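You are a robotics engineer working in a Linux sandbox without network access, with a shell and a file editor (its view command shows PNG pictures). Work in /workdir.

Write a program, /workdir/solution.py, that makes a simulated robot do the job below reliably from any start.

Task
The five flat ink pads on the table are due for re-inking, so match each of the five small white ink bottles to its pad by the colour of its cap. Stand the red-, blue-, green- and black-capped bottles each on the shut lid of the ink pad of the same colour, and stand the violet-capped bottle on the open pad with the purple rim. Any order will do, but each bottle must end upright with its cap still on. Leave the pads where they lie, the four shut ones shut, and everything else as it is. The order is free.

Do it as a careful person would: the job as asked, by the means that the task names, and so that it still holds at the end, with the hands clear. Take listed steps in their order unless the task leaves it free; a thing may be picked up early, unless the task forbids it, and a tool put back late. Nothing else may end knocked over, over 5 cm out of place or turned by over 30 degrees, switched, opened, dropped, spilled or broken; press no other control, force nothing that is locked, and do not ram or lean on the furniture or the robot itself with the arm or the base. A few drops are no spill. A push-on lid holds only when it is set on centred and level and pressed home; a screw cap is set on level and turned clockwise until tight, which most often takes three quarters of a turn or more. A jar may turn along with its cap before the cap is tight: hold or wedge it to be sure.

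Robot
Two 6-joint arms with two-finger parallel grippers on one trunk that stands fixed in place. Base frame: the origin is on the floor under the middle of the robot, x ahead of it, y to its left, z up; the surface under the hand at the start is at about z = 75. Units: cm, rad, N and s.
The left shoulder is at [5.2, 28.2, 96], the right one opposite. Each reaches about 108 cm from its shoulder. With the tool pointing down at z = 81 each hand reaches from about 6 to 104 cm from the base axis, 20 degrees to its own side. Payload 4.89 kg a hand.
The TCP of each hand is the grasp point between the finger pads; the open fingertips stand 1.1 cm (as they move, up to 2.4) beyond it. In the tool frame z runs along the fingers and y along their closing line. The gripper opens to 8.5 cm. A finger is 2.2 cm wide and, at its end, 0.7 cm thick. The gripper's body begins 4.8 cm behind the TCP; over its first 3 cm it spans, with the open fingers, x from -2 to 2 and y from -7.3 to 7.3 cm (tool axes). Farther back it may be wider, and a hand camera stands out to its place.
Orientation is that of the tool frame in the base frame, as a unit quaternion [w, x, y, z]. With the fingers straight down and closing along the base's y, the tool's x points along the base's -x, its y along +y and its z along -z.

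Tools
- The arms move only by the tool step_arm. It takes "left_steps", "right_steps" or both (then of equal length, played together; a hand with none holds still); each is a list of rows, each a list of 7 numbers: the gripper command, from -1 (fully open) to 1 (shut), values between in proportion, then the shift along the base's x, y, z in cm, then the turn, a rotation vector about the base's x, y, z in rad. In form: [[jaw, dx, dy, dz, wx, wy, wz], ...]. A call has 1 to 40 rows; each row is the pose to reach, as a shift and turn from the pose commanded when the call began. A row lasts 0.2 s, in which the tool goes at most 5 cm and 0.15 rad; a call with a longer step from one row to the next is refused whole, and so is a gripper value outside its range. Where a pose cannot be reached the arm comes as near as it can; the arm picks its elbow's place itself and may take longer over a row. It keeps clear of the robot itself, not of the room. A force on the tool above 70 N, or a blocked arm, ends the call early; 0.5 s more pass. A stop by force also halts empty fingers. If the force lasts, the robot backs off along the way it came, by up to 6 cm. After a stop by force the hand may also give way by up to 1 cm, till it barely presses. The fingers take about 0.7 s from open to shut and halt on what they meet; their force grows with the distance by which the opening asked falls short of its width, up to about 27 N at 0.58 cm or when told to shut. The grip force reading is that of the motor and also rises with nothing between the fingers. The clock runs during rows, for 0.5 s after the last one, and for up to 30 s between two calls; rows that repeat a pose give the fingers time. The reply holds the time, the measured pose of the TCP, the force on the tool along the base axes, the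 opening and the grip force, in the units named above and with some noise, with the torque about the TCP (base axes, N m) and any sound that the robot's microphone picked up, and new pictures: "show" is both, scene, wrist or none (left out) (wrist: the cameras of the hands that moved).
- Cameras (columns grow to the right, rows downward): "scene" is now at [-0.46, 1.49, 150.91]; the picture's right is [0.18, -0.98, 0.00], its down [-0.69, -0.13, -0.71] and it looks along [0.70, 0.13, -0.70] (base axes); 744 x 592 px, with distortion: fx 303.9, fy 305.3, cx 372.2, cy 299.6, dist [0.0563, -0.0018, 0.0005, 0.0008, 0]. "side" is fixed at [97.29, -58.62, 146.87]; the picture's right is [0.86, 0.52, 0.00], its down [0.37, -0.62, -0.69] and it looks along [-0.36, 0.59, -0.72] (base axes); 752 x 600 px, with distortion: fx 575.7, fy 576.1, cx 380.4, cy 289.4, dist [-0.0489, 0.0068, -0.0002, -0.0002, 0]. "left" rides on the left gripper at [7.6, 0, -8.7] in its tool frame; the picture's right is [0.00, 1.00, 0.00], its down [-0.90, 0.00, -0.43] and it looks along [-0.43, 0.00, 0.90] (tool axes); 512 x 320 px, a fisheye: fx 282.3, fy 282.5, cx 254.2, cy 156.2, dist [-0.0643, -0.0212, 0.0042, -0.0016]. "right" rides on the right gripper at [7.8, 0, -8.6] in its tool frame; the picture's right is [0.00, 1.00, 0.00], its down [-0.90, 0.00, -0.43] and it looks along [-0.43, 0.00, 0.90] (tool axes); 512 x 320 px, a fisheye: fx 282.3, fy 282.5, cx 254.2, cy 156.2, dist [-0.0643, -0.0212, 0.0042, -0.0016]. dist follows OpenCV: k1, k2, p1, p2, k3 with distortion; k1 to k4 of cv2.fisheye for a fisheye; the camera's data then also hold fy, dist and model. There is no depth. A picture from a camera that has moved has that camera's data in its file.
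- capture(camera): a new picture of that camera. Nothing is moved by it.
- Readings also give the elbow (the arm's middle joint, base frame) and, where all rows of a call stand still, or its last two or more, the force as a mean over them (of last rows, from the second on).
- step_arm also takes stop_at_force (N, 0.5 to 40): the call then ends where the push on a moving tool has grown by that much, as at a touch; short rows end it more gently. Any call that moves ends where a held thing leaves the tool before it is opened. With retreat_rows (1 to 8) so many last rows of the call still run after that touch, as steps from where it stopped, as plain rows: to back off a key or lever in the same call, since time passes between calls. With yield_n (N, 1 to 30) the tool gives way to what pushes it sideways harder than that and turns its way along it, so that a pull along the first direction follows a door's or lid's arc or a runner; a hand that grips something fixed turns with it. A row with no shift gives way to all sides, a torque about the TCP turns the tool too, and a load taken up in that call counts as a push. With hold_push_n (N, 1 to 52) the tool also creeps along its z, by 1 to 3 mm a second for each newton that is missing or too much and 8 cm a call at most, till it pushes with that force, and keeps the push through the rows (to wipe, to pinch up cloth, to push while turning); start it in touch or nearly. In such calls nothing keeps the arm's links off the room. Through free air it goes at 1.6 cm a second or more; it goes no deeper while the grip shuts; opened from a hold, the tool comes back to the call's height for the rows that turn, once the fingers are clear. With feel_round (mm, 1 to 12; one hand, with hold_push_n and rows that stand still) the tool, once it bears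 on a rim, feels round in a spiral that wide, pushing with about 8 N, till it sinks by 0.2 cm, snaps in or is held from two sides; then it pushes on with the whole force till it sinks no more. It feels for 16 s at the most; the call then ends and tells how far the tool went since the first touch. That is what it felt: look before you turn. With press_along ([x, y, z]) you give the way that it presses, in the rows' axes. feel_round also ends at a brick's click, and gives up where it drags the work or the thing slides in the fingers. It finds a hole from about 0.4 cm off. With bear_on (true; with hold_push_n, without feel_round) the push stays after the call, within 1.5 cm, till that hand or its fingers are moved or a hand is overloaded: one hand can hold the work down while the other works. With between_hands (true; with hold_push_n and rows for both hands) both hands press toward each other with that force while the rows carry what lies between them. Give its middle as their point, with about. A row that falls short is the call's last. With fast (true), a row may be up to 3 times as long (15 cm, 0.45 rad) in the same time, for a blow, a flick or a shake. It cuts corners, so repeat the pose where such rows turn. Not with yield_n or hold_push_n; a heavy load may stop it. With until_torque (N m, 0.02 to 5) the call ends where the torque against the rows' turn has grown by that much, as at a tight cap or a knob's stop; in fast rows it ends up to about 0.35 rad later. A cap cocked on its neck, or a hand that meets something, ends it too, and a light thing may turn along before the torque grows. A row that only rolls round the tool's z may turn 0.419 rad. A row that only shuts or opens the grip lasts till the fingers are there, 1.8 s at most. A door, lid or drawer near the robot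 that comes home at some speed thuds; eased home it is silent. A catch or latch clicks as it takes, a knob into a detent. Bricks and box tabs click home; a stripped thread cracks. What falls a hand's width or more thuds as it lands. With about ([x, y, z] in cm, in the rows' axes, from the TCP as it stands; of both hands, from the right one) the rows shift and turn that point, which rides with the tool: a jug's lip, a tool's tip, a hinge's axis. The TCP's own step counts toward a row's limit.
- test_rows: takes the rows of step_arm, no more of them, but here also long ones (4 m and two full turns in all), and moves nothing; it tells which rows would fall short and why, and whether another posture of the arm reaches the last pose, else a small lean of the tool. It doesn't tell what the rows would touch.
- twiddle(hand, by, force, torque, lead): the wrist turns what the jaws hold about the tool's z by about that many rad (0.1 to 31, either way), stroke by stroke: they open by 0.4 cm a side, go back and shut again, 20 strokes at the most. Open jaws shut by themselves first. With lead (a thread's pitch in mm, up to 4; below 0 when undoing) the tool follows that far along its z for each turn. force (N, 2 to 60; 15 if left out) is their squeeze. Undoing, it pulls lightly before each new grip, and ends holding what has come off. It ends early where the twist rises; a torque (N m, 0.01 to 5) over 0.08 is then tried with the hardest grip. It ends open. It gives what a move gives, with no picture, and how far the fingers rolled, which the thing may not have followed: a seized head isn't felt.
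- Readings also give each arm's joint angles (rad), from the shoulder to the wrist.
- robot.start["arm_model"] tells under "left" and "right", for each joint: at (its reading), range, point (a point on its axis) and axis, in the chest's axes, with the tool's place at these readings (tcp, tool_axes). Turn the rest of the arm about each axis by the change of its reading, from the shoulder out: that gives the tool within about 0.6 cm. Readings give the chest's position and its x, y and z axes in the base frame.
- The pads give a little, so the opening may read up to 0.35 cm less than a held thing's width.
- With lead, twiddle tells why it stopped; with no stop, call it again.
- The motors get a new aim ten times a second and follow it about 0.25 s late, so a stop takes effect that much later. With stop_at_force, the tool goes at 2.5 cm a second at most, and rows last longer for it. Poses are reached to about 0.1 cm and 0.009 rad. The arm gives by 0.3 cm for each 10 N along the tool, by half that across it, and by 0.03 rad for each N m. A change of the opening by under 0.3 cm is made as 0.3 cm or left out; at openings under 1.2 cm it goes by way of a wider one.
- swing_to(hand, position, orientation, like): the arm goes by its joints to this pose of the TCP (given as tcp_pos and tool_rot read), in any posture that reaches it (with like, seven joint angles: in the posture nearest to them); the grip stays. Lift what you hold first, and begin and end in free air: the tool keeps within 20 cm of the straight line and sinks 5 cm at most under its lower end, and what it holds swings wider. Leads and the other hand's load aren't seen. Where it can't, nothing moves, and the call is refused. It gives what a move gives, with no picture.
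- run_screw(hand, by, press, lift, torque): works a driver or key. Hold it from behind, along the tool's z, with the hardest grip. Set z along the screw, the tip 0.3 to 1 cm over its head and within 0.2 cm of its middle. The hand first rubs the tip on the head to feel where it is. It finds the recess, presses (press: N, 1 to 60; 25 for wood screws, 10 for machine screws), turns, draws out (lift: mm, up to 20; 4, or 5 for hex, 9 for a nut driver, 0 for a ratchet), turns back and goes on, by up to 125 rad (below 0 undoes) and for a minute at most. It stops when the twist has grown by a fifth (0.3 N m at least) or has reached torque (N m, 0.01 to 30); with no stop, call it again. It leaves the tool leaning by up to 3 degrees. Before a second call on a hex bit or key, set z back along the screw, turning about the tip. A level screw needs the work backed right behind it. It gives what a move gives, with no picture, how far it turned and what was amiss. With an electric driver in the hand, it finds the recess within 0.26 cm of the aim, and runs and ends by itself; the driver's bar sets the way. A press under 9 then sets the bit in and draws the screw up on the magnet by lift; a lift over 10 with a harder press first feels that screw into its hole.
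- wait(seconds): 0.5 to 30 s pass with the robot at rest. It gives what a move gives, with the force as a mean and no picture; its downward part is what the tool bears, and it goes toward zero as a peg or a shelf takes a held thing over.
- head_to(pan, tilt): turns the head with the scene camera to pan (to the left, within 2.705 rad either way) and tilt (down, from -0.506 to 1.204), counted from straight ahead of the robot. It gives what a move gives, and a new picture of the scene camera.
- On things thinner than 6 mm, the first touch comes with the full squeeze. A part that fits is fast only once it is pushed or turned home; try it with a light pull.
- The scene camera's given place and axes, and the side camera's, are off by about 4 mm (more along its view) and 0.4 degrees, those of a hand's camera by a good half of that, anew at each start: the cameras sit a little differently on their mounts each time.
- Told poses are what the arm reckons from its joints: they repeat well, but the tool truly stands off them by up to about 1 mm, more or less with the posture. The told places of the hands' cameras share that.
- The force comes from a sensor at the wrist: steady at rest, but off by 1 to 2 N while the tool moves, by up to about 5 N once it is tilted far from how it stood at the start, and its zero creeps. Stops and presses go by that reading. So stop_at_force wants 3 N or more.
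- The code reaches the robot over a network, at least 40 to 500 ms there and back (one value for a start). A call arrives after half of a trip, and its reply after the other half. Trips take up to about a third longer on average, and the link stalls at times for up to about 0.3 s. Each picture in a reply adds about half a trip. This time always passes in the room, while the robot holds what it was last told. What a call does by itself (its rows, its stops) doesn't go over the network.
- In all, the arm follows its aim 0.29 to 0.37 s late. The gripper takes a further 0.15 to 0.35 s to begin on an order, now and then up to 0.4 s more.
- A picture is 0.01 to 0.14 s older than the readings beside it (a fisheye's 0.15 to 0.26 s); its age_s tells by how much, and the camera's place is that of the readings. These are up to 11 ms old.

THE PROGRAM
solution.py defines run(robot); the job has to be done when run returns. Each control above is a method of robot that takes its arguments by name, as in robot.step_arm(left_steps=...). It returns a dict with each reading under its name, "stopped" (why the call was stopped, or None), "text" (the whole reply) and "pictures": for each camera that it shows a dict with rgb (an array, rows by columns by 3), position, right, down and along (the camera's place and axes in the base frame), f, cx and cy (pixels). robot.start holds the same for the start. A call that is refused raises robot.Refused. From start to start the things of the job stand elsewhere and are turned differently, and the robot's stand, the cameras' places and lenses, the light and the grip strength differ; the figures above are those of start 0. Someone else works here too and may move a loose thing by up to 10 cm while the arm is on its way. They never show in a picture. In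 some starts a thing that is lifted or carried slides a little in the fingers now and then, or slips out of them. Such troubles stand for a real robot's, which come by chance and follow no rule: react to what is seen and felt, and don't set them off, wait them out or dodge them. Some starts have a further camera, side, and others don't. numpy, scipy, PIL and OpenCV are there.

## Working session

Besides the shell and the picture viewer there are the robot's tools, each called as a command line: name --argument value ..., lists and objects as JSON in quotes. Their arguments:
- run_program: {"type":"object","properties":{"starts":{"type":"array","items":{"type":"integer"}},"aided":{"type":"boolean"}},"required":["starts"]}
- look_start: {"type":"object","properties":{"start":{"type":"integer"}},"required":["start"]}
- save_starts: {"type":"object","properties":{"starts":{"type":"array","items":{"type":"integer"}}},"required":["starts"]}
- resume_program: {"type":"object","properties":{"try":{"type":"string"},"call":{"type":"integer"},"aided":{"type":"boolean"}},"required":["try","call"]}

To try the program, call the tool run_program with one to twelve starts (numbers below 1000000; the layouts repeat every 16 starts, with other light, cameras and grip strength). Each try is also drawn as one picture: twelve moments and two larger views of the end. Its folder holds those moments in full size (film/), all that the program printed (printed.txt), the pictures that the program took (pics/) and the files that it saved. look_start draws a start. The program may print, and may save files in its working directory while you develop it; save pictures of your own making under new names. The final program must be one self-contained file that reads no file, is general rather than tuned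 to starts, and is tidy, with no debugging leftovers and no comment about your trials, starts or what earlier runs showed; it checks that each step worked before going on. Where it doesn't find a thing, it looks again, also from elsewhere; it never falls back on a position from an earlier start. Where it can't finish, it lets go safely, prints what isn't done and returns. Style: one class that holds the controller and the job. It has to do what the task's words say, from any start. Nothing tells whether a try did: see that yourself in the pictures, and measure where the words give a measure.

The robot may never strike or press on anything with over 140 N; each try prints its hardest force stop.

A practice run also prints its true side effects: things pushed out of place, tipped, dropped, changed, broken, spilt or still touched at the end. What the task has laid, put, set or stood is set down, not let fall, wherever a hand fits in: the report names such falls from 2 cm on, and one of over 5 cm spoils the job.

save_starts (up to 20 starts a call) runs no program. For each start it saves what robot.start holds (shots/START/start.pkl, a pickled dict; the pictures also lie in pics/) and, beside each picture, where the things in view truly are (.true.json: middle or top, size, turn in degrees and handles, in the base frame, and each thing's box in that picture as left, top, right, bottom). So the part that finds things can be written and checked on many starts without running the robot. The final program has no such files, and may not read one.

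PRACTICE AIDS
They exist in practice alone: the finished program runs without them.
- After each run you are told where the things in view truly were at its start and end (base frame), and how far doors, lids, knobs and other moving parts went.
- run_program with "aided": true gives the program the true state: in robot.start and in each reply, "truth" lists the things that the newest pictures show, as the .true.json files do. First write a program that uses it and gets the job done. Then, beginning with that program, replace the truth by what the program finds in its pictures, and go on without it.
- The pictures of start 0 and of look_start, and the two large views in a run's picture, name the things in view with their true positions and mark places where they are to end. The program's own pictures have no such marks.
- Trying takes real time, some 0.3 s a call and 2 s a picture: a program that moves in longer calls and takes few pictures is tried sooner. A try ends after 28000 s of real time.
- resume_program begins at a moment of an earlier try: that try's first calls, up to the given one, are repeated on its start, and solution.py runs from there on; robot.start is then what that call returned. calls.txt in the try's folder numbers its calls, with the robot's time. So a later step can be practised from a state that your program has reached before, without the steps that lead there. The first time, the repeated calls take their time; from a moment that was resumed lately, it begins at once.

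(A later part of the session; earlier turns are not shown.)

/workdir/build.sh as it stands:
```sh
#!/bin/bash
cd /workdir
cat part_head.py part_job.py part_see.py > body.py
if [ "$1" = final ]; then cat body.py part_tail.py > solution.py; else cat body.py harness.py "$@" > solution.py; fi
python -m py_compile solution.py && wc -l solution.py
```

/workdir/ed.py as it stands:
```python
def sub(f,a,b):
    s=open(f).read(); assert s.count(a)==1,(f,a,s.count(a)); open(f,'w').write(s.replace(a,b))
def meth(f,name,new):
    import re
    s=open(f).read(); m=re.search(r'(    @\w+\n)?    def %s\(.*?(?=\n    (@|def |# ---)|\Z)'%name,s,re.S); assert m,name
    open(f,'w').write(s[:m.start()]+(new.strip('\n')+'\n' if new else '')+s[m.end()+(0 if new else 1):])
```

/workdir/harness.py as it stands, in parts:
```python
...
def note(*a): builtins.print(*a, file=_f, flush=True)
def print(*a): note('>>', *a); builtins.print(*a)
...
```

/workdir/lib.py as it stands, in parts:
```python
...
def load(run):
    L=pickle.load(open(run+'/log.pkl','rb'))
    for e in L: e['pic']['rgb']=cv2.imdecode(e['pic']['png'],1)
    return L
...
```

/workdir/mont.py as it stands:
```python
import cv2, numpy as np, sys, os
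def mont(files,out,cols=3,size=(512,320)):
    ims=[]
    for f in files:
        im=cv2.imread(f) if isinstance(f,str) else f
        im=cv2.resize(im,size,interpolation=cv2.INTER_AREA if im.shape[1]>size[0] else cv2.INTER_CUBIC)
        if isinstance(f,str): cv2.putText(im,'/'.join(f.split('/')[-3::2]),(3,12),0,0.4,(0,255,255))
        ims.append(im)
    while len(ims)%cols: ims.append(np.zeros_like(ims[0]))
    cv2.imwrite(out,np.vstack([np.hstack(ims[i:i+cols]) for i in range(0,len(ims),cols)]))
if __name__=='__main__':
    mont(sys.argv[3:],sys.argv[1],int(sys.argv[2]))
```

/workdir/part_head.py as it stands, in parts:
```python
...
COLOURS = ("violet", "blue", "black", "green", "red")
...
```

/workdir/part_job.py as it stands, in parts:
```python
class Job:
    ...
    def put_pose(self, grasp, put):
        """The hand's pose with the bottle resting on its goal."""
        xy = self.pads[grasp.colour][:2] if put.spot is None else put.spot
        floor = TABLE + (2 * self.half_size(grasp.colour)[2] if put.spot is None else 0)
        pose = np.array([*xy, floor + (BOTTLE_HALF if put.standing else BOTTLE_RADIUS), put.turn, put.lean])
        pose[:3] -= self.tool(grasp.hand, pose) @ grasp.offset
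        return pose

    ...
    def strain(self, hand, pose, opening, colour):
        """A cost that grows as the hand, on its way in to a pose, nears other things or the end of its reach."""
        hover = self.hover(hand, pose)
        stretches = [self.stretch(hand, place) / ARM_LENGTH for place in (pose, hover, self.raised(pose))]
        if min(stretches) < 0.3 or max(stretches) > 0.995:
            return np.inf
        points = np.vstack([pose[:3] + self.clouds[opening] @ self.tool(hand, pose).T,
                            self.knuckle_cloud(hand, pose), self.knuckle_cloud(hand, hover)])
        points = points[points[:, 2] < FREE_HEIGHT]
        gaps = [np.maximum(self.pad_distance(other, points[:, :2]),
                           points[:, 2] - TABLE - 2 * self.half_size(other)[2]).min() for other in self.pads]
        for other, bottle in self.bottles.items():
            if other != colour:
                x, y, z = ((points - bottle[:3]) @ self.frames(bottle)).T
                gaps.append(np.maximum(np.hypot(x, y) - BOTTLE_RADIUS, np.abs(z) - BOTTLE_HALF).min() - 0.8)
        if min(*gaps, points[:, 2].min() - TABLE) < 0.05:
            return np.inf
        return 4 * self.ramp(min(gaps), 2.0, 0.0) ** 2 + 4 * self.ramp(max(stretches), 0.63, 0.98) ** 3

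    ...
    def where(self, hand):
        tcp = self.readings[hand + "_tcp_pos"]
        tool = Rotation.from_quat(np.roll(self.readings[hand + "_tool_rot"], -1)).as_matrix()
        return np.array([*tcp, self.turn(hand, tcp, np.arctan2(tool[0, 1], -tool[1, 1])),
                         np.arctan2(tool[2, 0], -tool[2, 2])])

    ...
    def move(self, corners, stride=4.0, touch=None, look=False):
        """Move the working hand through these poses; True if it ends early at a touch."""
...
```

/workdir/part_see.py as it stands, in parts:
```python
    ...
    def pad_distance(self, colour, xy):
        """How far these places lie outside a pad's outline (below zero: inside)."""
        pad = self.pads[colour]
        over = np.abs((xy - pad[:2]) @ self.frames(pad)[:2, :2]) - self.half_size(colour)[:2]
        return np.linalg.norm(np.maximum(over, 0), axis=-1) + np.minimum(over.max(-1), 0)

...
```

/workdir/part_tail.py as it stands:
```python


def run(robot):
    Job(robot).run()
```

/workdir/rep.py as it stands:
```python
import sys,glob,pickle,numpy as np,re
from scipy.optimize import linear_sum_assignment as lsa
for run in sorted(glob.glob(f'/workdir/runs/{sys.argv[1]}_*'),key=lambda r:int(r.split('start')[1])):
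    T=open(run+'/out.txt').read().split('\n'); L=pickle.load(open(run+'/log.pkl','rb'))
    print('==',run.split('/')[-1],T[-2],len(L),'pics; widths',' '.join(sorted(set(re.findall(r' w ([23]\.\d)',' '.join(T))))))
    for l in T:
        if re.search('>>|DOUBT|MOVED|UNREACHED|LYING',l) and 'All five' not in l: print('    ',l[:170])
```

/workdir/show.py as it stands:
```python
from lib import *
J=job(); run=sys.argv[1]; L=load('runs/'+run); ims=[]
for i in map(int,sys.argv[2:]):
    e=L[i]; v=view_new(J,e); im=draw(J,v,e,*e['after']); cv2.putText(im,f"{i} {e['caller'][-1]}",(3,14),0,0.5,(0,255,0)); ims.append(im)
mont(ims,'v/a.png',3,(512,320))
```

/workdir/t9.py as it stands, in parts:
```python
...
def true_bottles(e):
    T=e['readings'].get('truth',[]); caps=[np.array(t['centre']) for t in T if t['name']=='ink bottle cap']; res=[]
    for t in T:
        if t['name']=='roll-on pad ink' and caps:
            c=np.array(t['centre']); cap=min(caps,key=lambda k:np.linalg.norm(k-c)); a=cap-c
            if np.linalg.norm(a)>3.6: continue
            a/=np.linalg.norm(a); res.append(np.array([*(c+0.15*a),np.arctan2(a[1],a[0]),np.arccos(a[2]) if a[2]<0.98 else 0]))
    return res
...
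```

run_program --starts '[30,32,33,34,35,36]' --aided true

```text
start 30: the program ran to its end; ended at 369 s after 140 calls; force stops 0; side effects: none; picture: runs/010_start30/film.png
truly, at the start (base frame, cm): roll-on pad ink middle [65.0, -10.0, 79.2], turned -90.0 degrees; hinged ink pad middle [72.2, 23.7, 75.6], turned -89.0 degrees; roll-on pad ink middle [65.0, -22.0, 79.2], turned -90.0 degrees; hinged ink pad middle [75.6, 8.0, 75.6], turned 125.0 degrees; roll-on pad ink middle [65.0, 26.0, 79.2], turned -90.0 degrees; hinged ink pad middle [81.7, -9.8, 75.6], turned 153.0 degrees; roll-on pad ink middle [65.0, 14.0, 79.2], turned -90.0 degrees; hinged ink pad middle [76.7, -35.7, 75.6], turned 45.0 degrees; roll-on pad ink middle [65.0, 2.0, 79.2], turned -90.0 degrees; stamp pad middle [99.6, -19.6, 75.7], turned -78.0 degrees; ink bottle cap middle [65.0, 14.0, 82.5], turned -90.0 degrees; ink bottle cap middle [65.0, 26.0, 82.5], turned -90.0 degrees; ink bottle cap middle [65.0, -22.0, 82.5], turned -90.0 degrees; ink bottle cap middle [65.0, 2.0, 82.5], turned -90.0 degrees; ink bottle cap middle [65.0, -10.0, 82.5], turned -90.0 degrees; red ink pad lid middle [72.1, 23.7, 76.4], turned to -0.0 degrees (shut 0.0, open 125.0)
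truly, at the end (base frame, cm): roll-on pad ink middle [72.1, 23.9, 80.9], turned 171.0 degrees; hinged ink pad middle [72.2, 23.7, 75.6], turned -89.0 degrees; roll-on pad ink middle [75.7, 7.9, 80.9], turned -73.0 degrees; hinged ink pad middle [75.6, 8.0, 75.6], turned 125.0 degrees; roll-on pad ink middle [81.8, -9.7, 80.9], turned -116.0 degrees; hinged ink pad middle [81.7, -9.8, 75.6], turned 153.0 degrees; roll-on pad ink middle [76.7, -35.3, 80.9], turned -93.0 degrees; hinged ink pad middle [76.7, -35.7, 75.6], turned 45.0 degrees; roll-on pad ink middle [99.5, -19.6, 80.4], turned -141.0 degrees; stamp pad middle [99.6, -19.6, 75.7], turned -78.0 degrees
truly, parts that move: red ink pad lid turns from 0 (shut) to 125 (open) degrees: -0 at the start, -0 to -0 on the way, -0 at the end; blue ink pad lid turns from 0 (shut) to 125 (open) degrees: -0 at the start, -0 to -0 on the way, -0 at the end; green ink pad lid turns from 0 (shut) to 125 (open) degrees: -0 at the start, -0 to -0 on the way, -0 at the end; black ink pad lid turns from 0 (shut) to 125 (open) degrees: -0 at the start, -0 to -0 on the way, -0 at the end; phrase stamp wheel turns from 0 (shut) to 270 (open) degrees: 0 at the start, 0 to 0 on the way, 0 at the end
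Setback: the right arm fell short
Setback: the black bottle was dropped
Setback: the red bottle was dropped
All five bottles stand on their pads.

start 32: the program ran to its end; ended at 497 s after 174 calls; force stops 0; side effects: none; picture: runs/010_start32/film.png
truly, at the start (base frame, cm): roll-on pad ink middle [65.0, -10.0, 79.2], turned -90.0 degrees; hinged ink pad middle [83.7, 31.6, 75.6], turned 63.0 degrees; roll-on pad ink middle [65.0, -22.0, 79.2], turned -90.0 degrees; hinged ink pad middle [75.1, 7.6, 75.6], turned 27.0 degrees; roll-on pad ink middle [65.0, 26.0, 79.2], turned -90.0 degrees; hinged ink pad middle [79.9, -7.0, 75.6], turned 128.0 degrees; roll-on pad ink middle [65.0, 14.0, 79.2], turned -90.0 degrees; hinged ink pad middle [74.8, -29.9, 75.6], turned 108.0 degrees; roll-on pad ink middle [65.0, 2.0, 79.2], turned -90.0 degrees; stamp pad middle [90.6, -20.2, 75.7], turned -86.0 degrees; ink bottle cap middle [65.0, -22.0, 82.5], turned -90.0 degrees; black ink pad lid middle [74.9, -29.9, 76.4], turned to -0.0 degrees (shut 0.0, open 125.0); ink bottle cap middle [65.0, 26.0, 82.5], turned -90.0 degrees; ink bottle cap middle [65.0, -10.0, 82.5], turned -90.0 degrees; ink bottle cap middle [65.0, 14.0, 82.5], turned -90.0 degrees; green ink pad lid middle [80.0, -7.0, 76.4], turned to -0.0 degrees (shut 0.0, open 125.0)
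truly, at the end (base frame, cm): roll-on pad ink middle [84.0, 31.6, 80.9], turned -56.0 degrees; hinged ink pad middle [83.7, 31.6, 75.6], turned 63.0 degrees; roll-on pad ink middle [74.6, 7.4, 80.9], turned -41.0 degrees; hinged ink pad middle [75.2, 7.8, 75.6], turned 27.0 degrees; roll-on pad ink middle [79.6, -6.9, 80.9], turned -115.0 degrees; hinged ink pad middle [80.0, -7.1, 75.6], turned 127.0 degrees; roll-on pad ink middle [74.8, -29.8, 80.9], turned -70.0 degrees; hinged ink pad middle [74.8, -29.9, 75.6], turned 108.0 degrees; roll-on pad ink middle [90.5, -20.1, 80.4], turned 39.0 degrees; stamp pad middle [90.6, -20.2, 75.7], turned -86.0 degrees
truly, parts that move: black ink pad lid turns from 0 (shut) to 125 (open) degrees: -0 at the start, -0 to -0 on the way, -0 at the end; green ink pad lid turns from 0 (shut) to 125 (open) degrees: -0 at the start, -0 to -0 on the way, -0 at the end; red ink pad lid turns from 0 (shut) to 125 (open) degrees: -0 at the start, -0 to -0 on the way, -0 at the end; blue ink pad lid turns from 0 (shut) to 125 (open) degrees: -0 at the start, -0 to -0 on the way, -0 at the end
Setback: the violet bottle was dropped
Setback: the blue bottle was dropped
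Setback: the fingers didn't get round the blue bottle
Setback: the fingers didn't get round the blue bottle
Setback: the fingers didn't get round the blue bottle
Setback: the black bottle was dropped
Setback: the fingers didn't get round the blue bottle
All five bottles stand on their pads.

start 33: the program ran to its end; ended at 342 s after 119 calls; force stops 0; side effects: none; picture: runs/010_start33/film.png
truly, at the start (base frame, cm): roll-on pad ink middle [65.0, -15.0, 79.2], turned -90.0 degrees; hinged ink pad middle [78.2, 23.0, 75.6], turned -66.0 degrees; roll-on pad ink middle [65.0, -27.0, 79.2], turned -90.0 degrees; hinged ink pad middle [80.4, 4.2, 75.6], turned 159.0 degrees; roll-on pad ink middle [65.0, 21.0, 79.2], turned -90.0 degrees; hinged ink pad middle [74.6, -16.5, 75.6], turned -15.0 degrees; roll-on pad ink middle [65.0, 9.0, 79.2], turned -90.0 degrees; hinged ink pad middle [67.5, -37.4, 75.6], turned -62.0 degrees; roll-on pad ink middle [65.0, -3.0, 79.2], turned -90.0 degrees; stamp pad middle [92.3, -21.6, 75.7], turned -66.0 degrees; ink bottle cap middle [65.0, 21.0, 82.5], turned -90.0 degrees; ink bottle cap middle [65.0, -27.0, 82.5], turned -90.0 degrees; ink bottle cap middle [65.0, 9.0, 82.5], turned -90.0 degrees; black ink pad lid middle [67.4, -37.4, 76.4], turned to -0.0 degrees (shut 0.0, open 125.0); red ink pad lid middle [78.1, 23.0, 76.4], turned to -0.0 degrees (shut 0.0, open 125.0); ink bottle cap middle [65.0, -15.0, 82.5], turned -90.0 degrees
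truly, at the end (base frame, cm): roll-on pad ink middle [79.0, 23.3, 80.9], turned 8.0 degrees; hinged ink pad middle [79.1, 23.6, 75.6], turned -76.0 degrees; roll-on pad ink middle [80.7, 4.3, 80.9], turned 134.0 degrees; hinged ink pad middle [80.4, 4.2, 75.6], turned 159.0 degrees; roll-on pad ink middle [74.8, -16.8, 80.9], turned 85.0 degrees; hinged ink pad middle [74.6, -16.7, 75.6], turned -16.0 degrees; roll-on pad ink middle [67.7, -37.3, 80.9], turned -127.0 degrees; hinged ink pad middle [67.5, -37.4, 75.6], turned -62.0 degrees; roll-on pad ink middle [92.8, -21.7, 80.4], turned -139.0 degrees; stamp pad middle [92.3, -21.6, 75.7], turned -66.0 degrees; ink bottle cap middle [67.7, -37.3, 84.1], turned -127.0 degrees
truly, parts that move: black ink pad lid turns from 0 (shut) to 125 (open) degrees: -0 at the start, -0 to -0 on the way, -0 at the end; red ink pad lid turns from 0 (shut) to 125 (open) degrees: -0 at the start, -0 to -0 on the way, -0 at the end; blue ink pad lid turns from 0 (shut) to 125 (open) degrees: -0 at the start, -0 to -0 on the way, -0 at the end; green ink pad lid turns from 0 (shut) to 125 (open) degrees: -0 at the start, -0 to -0 on the way, -0 at the end
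Setback: the blue bottle was dropped
Setback: the green bottle slipped from the fingers
Setback: the red bottle was dropped
All five bottles stand on their pads.

start 34: the program ran to its end; ended at 1071 s after 354 calls; force stops 0; side effects: green inker on the floor; green inker/cap on the floor; green inker was dropped, not set down; picture: runs/010_start34/film.png
truly, at the start (base frame, cm): roll-on pad ink middle [60.0, -10.0, 79.2], turned -90.0 degrees; hinged ink pad middle [76.9, 22.8, 75.6], turned -114.0 degrees; roll-on pad ink middle [60.0, -22.0, 79.2], turned -90.0 degrees; hinged ink pad middle [74.7, 11.4, 75.6], turned -2.0 degrees; roll-on pad ink middle [60.0, 26.0, 79.2], turned -90.0 degrees; hinged ink pad middle [72.1, -8.4, 75.6], turned 74.0 degrees; roll-on pad ink middle [60.0, 14.0, 79.2], turned -90.0 degrees; hinged ink pad middle [70.0, -30.7, 75.6], turned 71.0 degrees; roll-on pad ink middle [60.0, 2.0, 79.2], turned -90.0 degrees; stamp pad middle [84.3, -13.9, 75.7], turned -157.0 degrees; ink bottle cap middle [60.0, 26.0, 82.5], turned -90.0 degrees; ink bottle cap middle [60.0, -22.0, 82.5], turned -90.0 degrees; black ink pad lid middle [70.1, -30.7, 76.4], turned to -0.0 degrees (shut 0.0, open 125.0); red ink pad lid middle [76.8, 22.8, 76.4], turned to -0.0 degrees (shut 0.0, open 125.0); ink bottle cap middle [60.0, 14.0, 82.5], turned -90.0 degrees; ink bottle cap middle [60.0, -10.0, 82.5], turned -90.0 degrees
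truly, at the end (base frame, cm): roll-on pad ink middle [77.6, 22.6, 80.9], turned -27.0 degrees; hinged ink pad middle [77.2, 22.7, 75.6], turned -113.0 degrees; roll-on pad ink middle [75.0, 11.4, 80.9], turned -97.0 degrees; hinged ink pad middle [74.9, 11.5, 75.6], turned -3.0 degrees; roll-on pad ink middle [27.8, 3.1, 1.5], turned 74.0 degrees; hinged ink pad middle [72.1, -8.4, 75.6], turned 74.0 degrees; roll-on pad ink middle [70.4, -30.6, 80.9], turned -135.0 degrees; hinged ink pad middle [70.0, -30.7, 75.6], turned 71.0 degrees; roll-on pad ink middle [84.1, -13.9, 80.4], turned -149.0 degrees; stamp pad middle [84.3, -13.9, 75.7], turned -157.0 degrees
truly, parts that move: black ink pad lid turns from 0 (shut) to 125 (open) degrees: -0 at the start, -0 to -0 on the way, -0 at the end; red ink pad lid turns from 0 (shut) to 125 (open) degrees: -0 at the start, -0 to -0 on the way, -0 at the end; blue ink pad lid turns from 0 (shut) to 125 (open) degrees: -0 at the start, -0 to -0 on the way, -0 at the end; green ink pad lid turns from 0 (shut) to 125 (open) degrees: -0 at the start, -0 to -0 on the way, -0 at the end
Setback: the blue bottle slipped from the fingers
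Setback: the black bottle was dropped
Setback: there is no way to move the black bottle
Setback: the green bottle was dropped
Setback: the green bottle isn't to be seen
Setback: the green bottle isn't to be seen
Setback: the green bottle isn't to be seen
Setback: the red bottle was dropped
Setback: the green bottle isn't to be seen
Setback: the green bottle isn't to be seen
Setback: the green bottle isn't to be seen
Setback: the green bottle isn't to be seen
Not on its pad: the bottle for green.

start 35: the program ran to its end; ended at 391 s after 128 calls; force stops 0; side effects: none; picture: runs/010_start35/film.png
truly, at the start (base frame, cm): roll-on pad ink middle [60.0, -5.0, 79.2], turned -90.0 degrees; hinged ink pad middle [74.6, 41.8, 75.6], turned 148.0 degrees; roll-on pad ink middle [60.0, -17.0, 79.2], turned -90.0 degrees; hinged ink pad middle [69.7, 13.5, 75.6], turned -147.0 degrees; roll-on pad ink middle [60.0, 31.0, 79.2], turned -90.0 degrees; hinged ink pad middle [70.6, 0.4, 75.6], turned 28.0 degrees; roll-on pad ink middle [60.0, 19.0, 79.2], turned -90.0 degrees; hinged ink pad middle [69.5, -19.0, 75.6], turned -1.0 degrees; roll-on pad ink middle [60.0, 7.0, 79.2], turned -90.0 degrees; stamp pad middle [90.6, -2.5, 75.7], turned -96.0 degrees; ink bottle cap middle [60.0, 31.0, 82.5], turned -90.0 degrees; red ink pad lid middle [74.6, 41.8, 76.4], turned to -0.0 degrees (shut 0.0, open 125.0); ink bottle cap middle [60.0, -17.0, 82.5], turned -90.0 degrees; ink bottle cap middle [60.0, 19.0, 82.5], turned -90.0 degrees; black ink pad lid middle [69.5, -19.1, 76.4], turned to -0.0 degrees (shut 0.0, open 125.0); ink bottle cap middle [60.0, -5.0, 82.5], turned -90.0 degrees
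truly, at the end (base frame, cm): roll-on pad ink middle [75.4, 41.8, 80.9], turned -49.0 degrees; hinged ink pad middle [74.6, 41.8, 75.6], turned 148.0 degrees; roll-on pad ink middle [69.9, 13.3, 80.9], turned -109.0 degrees; hinged ink pad middle [69.7, 13.5, 75.6], turned -147.0 degrees; roll-on pad ink middle [70.6, 0.6, 80.9], turned 65.0 degrees; hinged ink pad middle [70.6, 0.4, 75.6], turned 29.0 degrees; roll-on pad ink middle [69.3, -18.8, 80.9], turned -122.0 degrees; hinged ink pad middle [69.5, -19.0, 75.6], turned -1.0 degrees; roll-on pad ink middle [90.4, -2.4, 80.4], turned 114.0 degrees; stamp pad middle [90.6, -2.5, 75.7], turned -96.0 degrees
truly, parts that move: red ink pad lid turns from 0 (shut) to 125 (open) degrees: -0 at the start, -0 to -0 on the way, -0 at the end; black ink pad lid turns from 0 (shut) to 125 (open) degrees: -0 at the start, -0 to -0 on the way, -0 at the end; blue ink pad lid turns from 0 (shut) to 125 (open) degrees: -0 at the start, -0 to -0 on the way, -0 at the end; green ink pad lid turns from 0 (shut) to 125 (open) degrees: -0 at the start, -0 to -0 on the way, -0 at the end
Setback: the violet bottle was dropped
Setback: the blue bottle was dropped
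Setback: the blue bottle slipped from the fingers
Setback: the green bottle was dropped
All five bottles stand on their pads.

start 36: the program ran to its end; ended at 423 s after 140 calls; force stops 0; side effects: none; picture: runs/010_start36/film.png
truly, at the start (base frame, cm): roll-on pad ink middle [60.0, -5.0, 79.2], turned -90.0 degrees; hinged ink pad middle [75.8, 31.2, 75.6], turned -118.0 degrees; roll-on pad ink middle [60.0, -17.0, 79.2], turned -90.0 degrees; hinged ink pad middle [73.3, 10.1, 75.6], turned -120.0 degrees; roll-on pad ink middle [60.0, 31.0, 79.2], turned -90.0 degrees; hinged ink pad middle [78.9, -7.0, 75.6], turned -99.0 degrees; roll-on pad ink middle [60.0, 19.0, 79.2], turned -90.0 degrees; hinged ink pad middle [72.1, -31.0, 75.6], turned 141.0 degrees; roll-on pad ink middle [60.0, 7.0, 79.2], turned -90.0 degrees; stamp pad middle [92.4, -15.4, 75.7], turned 26.0 degrees; ink bottle cap middle [60.0, -17.0, 82.5], turned -90.0 degrees; black ink pad lid middle [72.1, -31.0, 76.4], turned to -0.0 degrees (shut 0.0, open 125.0); ink bottle cap middle [60.0, 31.0, 82.5], turned -90.0 degrees; ink bottle cap middle [60.0, 19.0, 82.5], turned -90.0 degrees; ink bottle cap middle [60.0, -5.0, 82.5], turned -90.0 degrees; ink bottle cap middle [60.0, 7.0, 82.5], turned -90.0 degrees
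truly, at the end (base frame, cm): roll-on pad ink middle [75.9, 30.9, 80.9], turned -58.0 degrees; hinged ink pad middle [75.8, 31.2, 75.6], turned -118.0 degrees; roll-on pad ink middle [73.2, 9.7, 80.9], turned -135.0 degrees; hinged ink pad middle [73.3, 10.1, 75.6], turned -120.0 degrees; roll-on pad ink middle [78.8, -7.2, 80.9], turned -73.0 degrees; hinged ink pad middle [78.9, -7.0, 75.6], turned -99.0 degrees; roll-on pad ink middle [72.5, -30.9, 80.9], turned -69.0 degrees; hinged ink pad middle [72.1, -31.0, 75.6], turned 141.0 degrees; roll-on pad ink middle [92.1, -15.2, 80.4], turned 136.0 degrees; stamp pad middle [92.4, -15.4, 75.7], turned 26.0 degrees
truly, parts that move: black ink pad lid turns from 0 (shut) to 125 (open) degrees: -0 at the start, -0 to -0 on the way, -0 at the end; red ink pad lid turns from 0 (shut) to 125 (open) degrees: -0 at the start, -0 to -0 on the way, -0 at the end; blue ink pad lid turns from 0 (shut) to 125 (open) degrees: -0 at the start, -0 to -0 on the way, -0 at the end; green ink pad lid turns from 0 (shut) to 125 (open) degrees: -0 at the start, -0 to -0 on the way, -0 at the end; phrase stamp wheel turns from 0 (shut) to 270 (open) degrees: 0 at the start, 0 to 0 on the way, 0 at the end
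Setback: the violet bottle was dropped
Setback: the black bottle was dropped
Setback: the green bottle was dropped
All five bottles stand on their pads.
```

```bash
cd /workdir; python rep.py 010 | grep -v "was dropped" | cut -c1-150 | uniq | head -90
```

```text
== 010_start30 time 369.4 50 pics; widths 2.9
     >> Setback: the right arm fell short
     >> DROP black [ 72.4  -18.44  85.02   0.7   -0.05]
      pic 19 travel 0.4s 10 MOVED bottle black [ 72.41 -18.41  79.4    0.     0.  ]->[ 77.3  -10.15  78.2    1.05   1.57]
       UNREACHED left [77.74 -9.39 79.35  1.46  0.8 ] [ 75.84 -34.28  81.98   3.2   -0.77] 77.3 78.4
       UNREACHED left [ 76.89 -10.86  79.35   1.44   0.8 ] [ 76.38 -34.03  80.28   3.7   -0.77] 77.1 80.6
       UNREACHED left [78.39 -8.26 79.35  1.47  0.8 ] [ 75.83 -34.29  83.28   3.2   -0.77] 77.5 78.3
       UNREACHED left [77.74 -9.39 79.35  1.46  0.8 ] [ 75.84 -34.28  81.98   3.2   -0.77] 77.3 78.4
       UNREACHED left [ 76.89 -10.86  79.35   1.44   0.8 ] [ 76.38 -34.03  80.28   3.7   -0.77] 77.1 80.6
       UNREACHED left [78.39 -8.26 79.35  1.47  0.8 ] [ 75.83 -34.29  83.28   3.2   -0.77] 77.5 78.3
       UNREACHED left [77.74 -9.39 79.35  4.6  -0.8 ] [ 75.97 -34.18  81.98   0.2    0.77] 77.3 78.6
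       UNREACHED left [78.39 -8.26 79.35  4.62 -0.8 ] [ 75.96 -34.19  83.28   0.2    0.77] 77.5 78.5
       UNREACHED left [77.74 -9.39 79.35  4.6  -0.8 ] [ 75.97 -34.18  81.98   0.2    0.77] 77.3 78.6
       UNREACHED left [ 76.89 -10.86  79.35   4.58  -0.8 ] [ 75.99 -34.17  80.28   0.2    0.77] 77.1 78.7
      plan 2.6s black right [ 75.99 -12.42  79.49   0.64   0.45] open 8.5  -> [ 76. -20.] turn 1.20 lean 0.45 LYING cost 0.8 11.8
       UNREACHED left [77.73 -9.6  79.35  1.44  0.8 ] [ 75.84 -34.28  81.98   3.2   -0.77] 77.1 78.4
       UNREACHED left [78.36 -8.47 79.35  1.46  0.8 ] [ 75.83 -34.29  83.28   3.2   -0.77] 77.3 78.3
       UNREACHED left [ 76.9  -11.09  79.35   1.42   0.8 ] [ 76.38 -34.03  80.28   3.7   -0.77] 77.0 80.6
       UNREACHED left [77.73 -9.6  79.35  1.44  0.8 ] [ 75.84 -34.28  81.98   3.2   -0.77] 77.1 78.4
       UNREACHED left [78.36 -8.47 79.35  1.46  0.8 ] [ 75.83 -34.29  83.28   3.2   -0.77] 77.3 78.3
       UNREACHED left [ 76.9  -11.09  79.35   1.42   0.8 ] [ 76.38 -34.03  80.28   3.7   -0.77] 77.0 80.6
       UNREACHED left [77.73 -9.6  79.35  4.58 -0.8 ] [ 75.97 -34.18  81.98   0.2    0.77] 77.1 78.6
       UNREACHED left [78.36 -8.47 79.35  4.6  -0.8 ] [ 75.96 -34.19  83.28   0.2    0.77] 77.3 78.5
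       UNREACHED left [77.73 -9.6  79.35  4.58 -0.8 ] [ 75.97 -34.18  81.98   0.2    0.77] 77.1 78.6
       UNREACHED left [ 76.9  -11.09  79.35   4.57  -0.8 ] [ 75.99 -34.17  80.28   0.2    0.77] 77.0 78.7
      plan 2.7s black right [ 76.02 -12.66  79.49   0.66   0.45] open 8.5  -> [ 76. -20.] turn 1.20 lean 0.45 LYING cost 0.7 11.8
     >> DROP red [64.87  0.51 84.91  0.2   1.  ]
      pic 38 travel 0.2s 10 MOVED bottle red [64.89  0.54 79.4   0.    0.  ]->[60.62  3.47 76.5   2.36  1.57]
== 010_start32 time 497.3 68 pics; widths 2.7 2.9 3.0
     >> DROP violet [ 82.52 -14.24  85.     0.35   1.  ]
      pic 5 travel 0.3s 10 MOVED bottle violet [ 82.55 -14.3   79.4    0.     0.  ]->[ 78.08 -19.08  76.5    3.84   1.57]
     >> DROP blue [73.35 -2.15 84.99  0.2  -0.05]
      pic 14 travel 0.3s 10 MOVED bottle blue [73.36 -2.11 79.4   0.    0.  ]->[80.41  2.07 76.5   0.66  1.57]
      plan 1.1s blue left [79.68  1.51 77.79  1.99 -0.45] open 5.2  -> [82. 19.] turn 1.70 lean -0.45 LYING cost 1.4 12.2
      plan 0.9s blue left [79.89  1.44 77.79  2.   -0.45] open 5.2  -> [82. 19.] turn 1.70 lean -0.45 LYING cost 0.7 12.2
     >> Setback: the fingers didn't get round the blue bottle
      plan 0.9s blue left [79.77  1.87 77.79  5.18  0.45] open 5.2  -> [82. 19.] turn 5.20 lean 0.45 LYING cost 1.7 12.1
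      plan 1.0s blue left [79.44  1.53 77.79  5.12  0.45] open 5.2  -> [82. 19.] turn 5.20 lean 0.45 LYING cost 0.7 12.2
     >> Setback: the fingers didn't get round the blue bottle
      plan 0.7s blue left [80.24  2.24 79.14  2.03  0.  ] open 8.5 shallow -> [82. 19.] turn 0.20 lean 0.00 LYING cost 3.4 11.3
     >> Setback: the fingers didn't get round the blue bottle
     >> DROP black [ 72.44 -14.71  84.98   0.2   -0.05]
      pic 30 travel 0.5s 10 MOVED bottle black [ 72.48 -14.76  79.4    0.     0.  ]->[ 79.37 -11.3   78.2    0.58   1.57]
      plan 1.3s black right [ 77.18 -12.74  79.49   3.33  -0.45] open 8.5  -> [ 64. -23.] turn 5.70 lean -0.45 LYING cost 1.3 11.3
      plan 1.3s black right [ 78.42 -12.14  79.49   3.27  -0.45] open 8.5  -> [ 64. -23.] turn 5.70 lean -0.45 LYING cost 0.0 10.9
      pic 32 pick 0.5s 9 DOUBT bottle black
      plan 0.4s blue left [80.47  2.22 77.78  5.13 -0.35] open 5.2  -> [67. -2.] turn 3.20 lean -0.35 LYING cost 1.6 10.1
      plan 0.4s blue left [80.91  2.71 77.54  5.16 -0.  ] open 5.2  -> [67. -2.] turn 3.20 lean 0.00 LYING cost 1.2 11.0
      plan 0.4s blue left [81.    2.69 77.54  5.19 -0.  ] open 5.2  -> [67. -2.] turn 3.20 lean 0.00 LYING cost 1.2 11.0
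     >> Setback: the fingers didn't get round the blue bottle
      plan 0.4s blue left [81.31  2.91 79.14  2.08  0.  ] open 8.5 shallow -> [67. -2.] turn 0.20 lean 0.00 LYING cost 3.9 10.6
      plan 0.4s blue left [80.48  1.71 79.14  1.93  0.  ] open 8.5 shallow -> [67. -2.] turn 0.20 lean 0.00 LYING cost 3.0 10.7
== 010_start33 time 341.4 49 pics; widths 2.9 3.0
     >> DROP blue [ 74.89 -11.64  84.98   0.63  -0.05]
      pic 14 travel 0.3s 10 MOVED bottle blue [ 74.91 -11.56  79.4    0.     0.  ]->[75.   -2.83 76.5   1.46  1.57]
     >> Setback: the green bottle slipped from the fingers
      pic 29 travel 0.3s 10 MOVED bottle green [68.08 10.26 79.4   0.    0.  ]->[69.52 23.48 76.5   0.93  1.57]
     >> DROP red [73.69 14.99 84.98  0.2  -0.05]
      pic 38 travel 0.3s 10 MOVED bottle red [73.71 14.97 79.4   0.    0.  ]->[82.48 12.76 76.5   0.33  1.57]
== 010_start34 time 1071.2 183 pics; widths 2.6 2.7 2.8 2.9 3.0
     >> Setback: the blue bottle slipped from the fingers
      pic 13 travel 0.3s 10 MOVED bottle blue [69.08 -9.31 81.1   0.    0.  ]->[ 68.23 -17.52  79.4    0.     0.  ]
     >> DROP black [ 71.5  -10.25  84.98   0.2   -0.05]
      pic 22 travel 0.4s 10 MOVED bottle black [ 71.43 -10.21  81.1    0.     0.  ]->[84.45 -7.08 76.5   0.24  1.57]
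      plan 0.2s black right [81.9  -7.42 77.79  2.51 -0.45] open 8.5  -> [64.  4.] turn 1.70 lean -0.45 LYING cost 6.5 11.7
     >> Setback: there is no way to move the black bottle
      plan 0.3s black right [82.53 -7.86 79.14  3.01  0.  ] open 8.5 shallow -> [ 76. -20.] turn 0.20 lean 0.00 LYING cost 4.1 11.0
      plan 0.3s black right [84.16 -7.38 79.14  3.01  0.  ] open 8.5 shallow -> [ 73. -20.] turn 0.20 lean 0.00 LYING cost 3.0 10.6
     >> DROP green [68.    5.94 84.97  0.82 -0.05]
     >> Setback: the green bottle isn't to be seen
     >> DROP red [73.16 21.39 84.94  0.2  -0.05]
      pic 95 travel 0.6s 9 MOVED bottle red [73.14 21.39 81.1   0.    0.  ]->[63.24 23.59 76.5   6.03  1.57]
     >> Setback: the green bottle isn't to be seen
     >> Not on its pad: the bottle for green.
== 010_start35 time 390.9 49 pics; widths 2.9 3.0
     >> DROP violet [86.29 -3.15 84.97  0.25  1.  ]
      pic 5 travel 0.4s 10 MOVED bottle violet [86.31 -3.23 79.4   0.    0.  ]->[81.17 -3.52 76.5   3.91  1.57]
     >> DROP blue [68.68  8.21 84.99  0.63 -0.05]
      pic 14 travel 0.3s 10 MOVED bottle blue [68.78  8.19 79.4   0.    0.  ]->[70.69 15.31 78.2   1.3   1.57]
     >> Setback: the blue bottle slipped from the fingers
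     >> DROP green [65.57  3.83 85.    0.6  -0.05]
      pic 32 travel 0.3s 10 MOVED bottle green [65.55  3.82 79.4   0.    0.  ]->[67.85 -3.3  78.2   5.13  1.57]
== 010_start36 time 422.5 57 pics; widths 2.7 2.9 3.0
     >> DROP violet [78.32 -5.85 84.97  0.42 -0.05]
      pic 4 travel 0.3s 10 MOVED bottle violet [78.34 -5.82 81.1   0.    0.  ]->[80.3   7.4  76.5   0.48  1.57]
      plan 0.8s violet left [80.63  7.57 77.79  2.24 -0.45] open 5.2  -> [82. 19.] turn 2.20 lean -0.45 LYING cost 2.0 12.3
      plan 0.7s violet left [80.54  7.49 77.79  2.25 -0.45] open 5.2  -> [82. 19.] turn 2.20 lean -0.45 LYING cost 1.2 12.3
     >> DROP black [69.14 -4.26 85.    0.2  -0.05]
      pic 22 travel 0.4s 10 MOVED bottle black [69.13 -4.24 79.4   0.    0.  ]->[75.83  0.52 76.5   0.77  1.57]
      plan 0.6s black right [75.62  0.31 79.14  0.23 -0.  ] open 8.5 shallow -> [61.  7.] turn 2.70 lean 0.00 LYING cost 3.0 11.3
```

```bash
cd /workdir; grep -B3 "didn't get round" runs/010_start32/out.txt | cut -c1-140; python show.py 010_start32 14 15 16 19 20 23 24 39 40; python - <<'E'
from lib import *
from t9 import true_bottles
L=load('runs/010_start32')
for i in (14,15,16,19,20,23,24,39,40):
    e=L[i]; p=e['after'][1]['blue']; TB=true_bottles(e)
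    print(i,p,min(TB,key=lambda t:np.linalg.norm(t[:2]-p[:2])) if TB else None,e['after'][0]['blue'],e['readings'][e['hand']+'_contact_force'])
E
```

```text
 plan 0.9s blue left [79.89  1.44 77.79  2.   -0.45] open 5.2  -> [82. 19.] turn 1.70 lean -0.45 LYING cost 0.7 12.2
  cmd t127.7 left 14 [79.87  1.49 78.22  2.01 -0.45] w 5.24 f 0.1 5 nd): the force on the to 
 pic 16 pick 0.1s 10 
>> Setback: the fingers didn't get round the blue bottle
--
 plan 1.0s blue left [79.44  1.53 77.79  5.12  0.45] open 5.2  -> [82. 19.] turn 5.20 lean 0.45 LYING cost 0.7 12.2
  cmd t160.3 left 14 [79.09  1.34 78.2   5.12  0.45] w 5.24 f 0.1 5 nd): the force on the to 
 pic 20 pick 0.1s 10 
>> Setback: the fingers didn't get round the blue bottle
--
 plan 1.2s blue left [79.68  1.62 77.65  4.61 -0.8 ] open 8.5  -> None turn 5.20 lean 0.77 standing cost 6.1 1.2
  cmd t201.0 left 14 [79.76  1.62 78.02  4.6  -0.8 ] w 8.53 f 0.4 5 nd): the force on the to 
 pic 25 pick 0.1s 10 
>> Setback: the fingers didn't get round the blue bottle
--
 plan 0.4s blue left [81.    2.69 77.54  5.19 -0.  ] open 5.2  -> [67. -2.] turn 3.20 lean 0.00 LYING cost 1.2 11.0
  cmd t405.4 left 14 [80.86  2.59 78.05  5.19  0.  ] w 5.24 f 0.5 5 nd): the force on the to 
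 pic 54 pick 0.1s 10 
>> Setback: the fingers didn't get round the blue bottle
14 [80.41  2.07 76.5   0.66  1.57] [80.52  1.89 76.5   0.66  1.57] [74.84  7.79 75.85  0.46  0.  ] [0.5, -0.5, 1.3]
15 [80.63  1.99 76.5   0.64  1.57] [80.52  1.89 76.5   0.66  1.57] [75.16  7.38 75.85  0.46  0.  ] [-1.2, 0.7, 0.0]
16 [80.63  1.99 76.5   0.64  1.57] [80.52  1.89 76.5   0.66  1.57] [75.16  7.38 75.85  0.46  0.  ] [-0.9, 1.1, 1.3]
19 [80.16  2.1  76.5   0.67  1.57] [80.52  1.89 76.5   0.66  1.57] [75.01  7.61 75.85  0.5   0.  ] [-0.4, 0.2, 0.4]
20 [80.31  2.1  76.5   0.65  1.57] [80.52  1.89 76.5   0.66  1.57] [75.16  7.53 75.85  0.5   0.  ] [-1.0, 1.1, 0.3]
23 [80.72  1.84 76.5   0.71  1.57] [80.52  1.89 76.5   0.66  1.57] [75.38  7.68 75.85  0.47  0.  ] [-0.8, -0.5, -0.3]
24 [80.72  1.84 76.5   0.71  1.57] [80.52  1.89 76.5   0.66  1.57] [75.38  7.68 75.85  0.47  0.  ] [1.3, -2.6, -0.4]
39 [80.48  2.28 76.5   0.64  1.57] [ 65.   -10.    79.35   0.     0.  ] [74.92  7.92 75.85  0.47  0.  ] [1.9, 0.4, 2.6]
40 [80.48  2.28 76.5   0.64  1.57] [80.52  1.89 76.5   0.66  1.57] [74.92  7.92 75.85  0.47  0.  ] [1.1, -0.3, 2.1]
```

View /workdir/v/a.png

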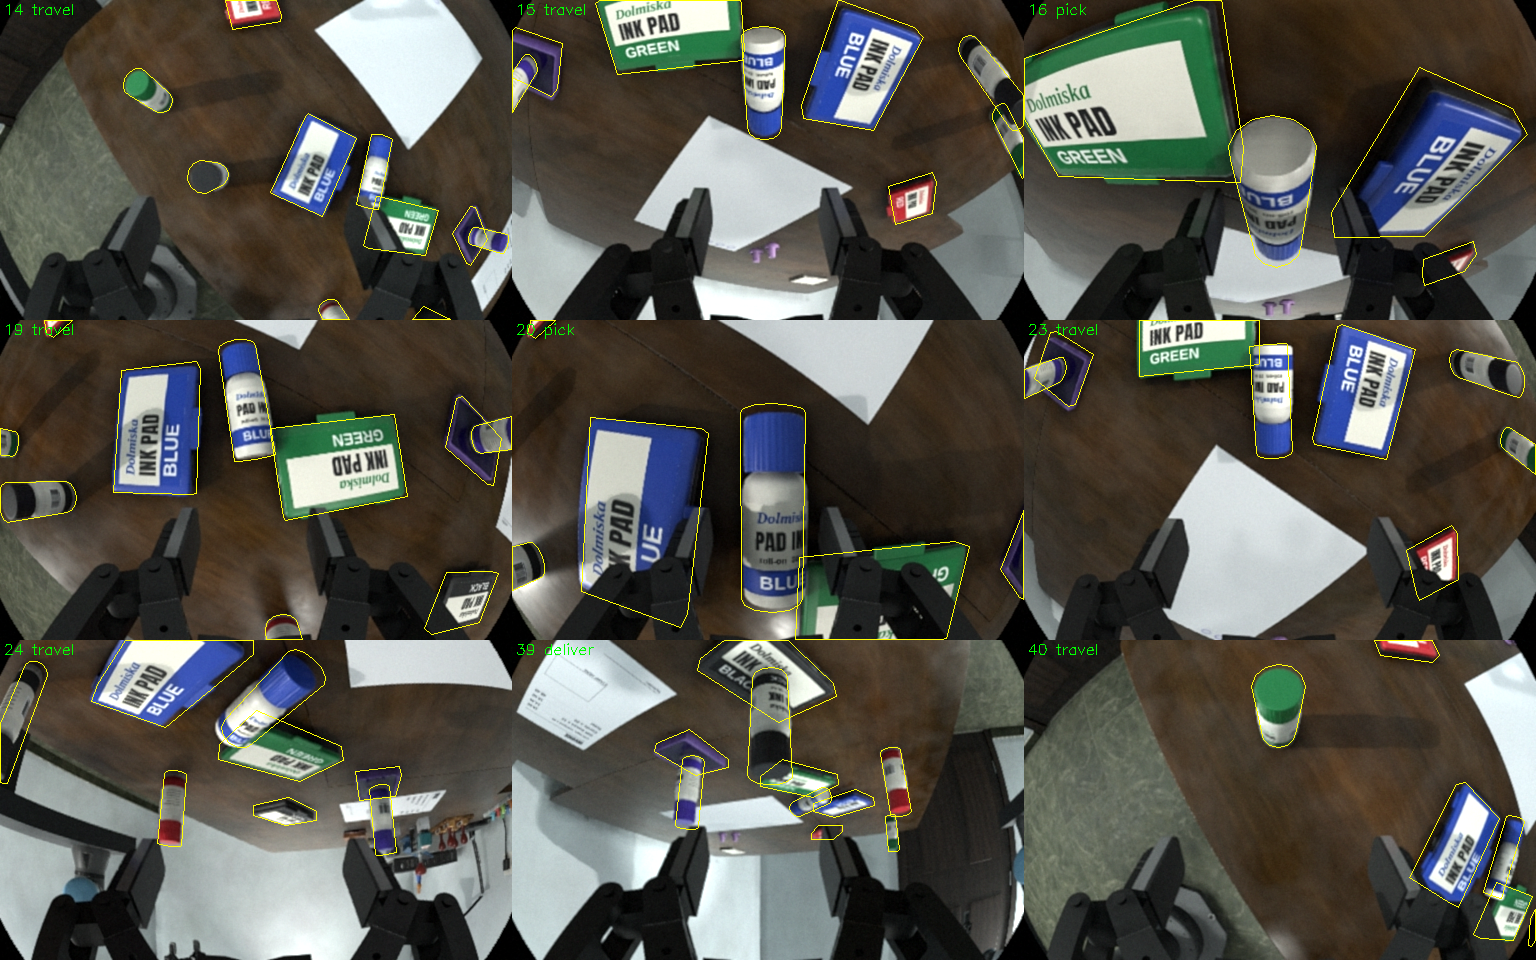

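```bash
cd /workdir; python - <<'E'
from ed import *
J='part_job.py'
sub(J,"gaps = [np.maximum(self.pad_distance(other, points[:, :2]),","gaps = [np.maximum(self.pad_distance(other, points[:, :2]) - 0.8,")
E
cat > sc_move.py <<'E'
class Scenario(Dev):
    """Makes beliefs stale, as if a thing had been moved."""
    def __init__(s, robot):
        super().__init__(robot)
        s.rng = np.random.default_rng(int(abs(np.asarray(robot.start['pictures']['scene']['rgb']).astype(int).sum())))
        s.hooks = dict(zip(COLOURS, s.rng.permutation(['hover', 'pick', 'carry', 'carry', 'lower'])))
    def off(s, kind, c, hook):
        if s.hooks.get(c) != hook: return None
        del s.hooks[c]
        for _ in range(100):
            a, r = s.rng.uniform(0, 7), s.rng.uniform(2.5, 10); d = np.array([r * np.cos(a), r * np.sin(a), 0, 0, 0])
            p = s.poses[kind][c] + d
            if (all(np.linalg.norm(p[:2] - b[:2]) > 8 for o, b in s.bottles.items() if o != c) and p[0] < 97
                    and all(s.pad_distance(o, p[:2]) > (3 if kind == 'bottle' else 5) for o in s.pads if kind == 'bottle' or o != c)): break
        s.poses[kind][c] = p; note('>> STALE', hook, kind, c, d[:2]); return d
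    def line_up(s, c, aside):
        s.off('bottle', c, 'hover'); g, p = super().line_up(c, aside)
        d = s.off('bottle', c, 'pick')
        if d is not None: g.pose = g.pose + d
        return g, p
    def carry(s, put):
        s.off('pad', s.hold.colour, 'carry'); return super().carry(put)
    def lower(s, put):
        if s.off('pad', s.hold.colour, 'lower') is not None:
            g = s.put_pose(s.hold, put); g[2] = s.where(s.hand)[2]; s.move([g], 2.5)
        return super().lower(put)
E
./build.sh sc_move.py
```

```text
1026 solution.py
```

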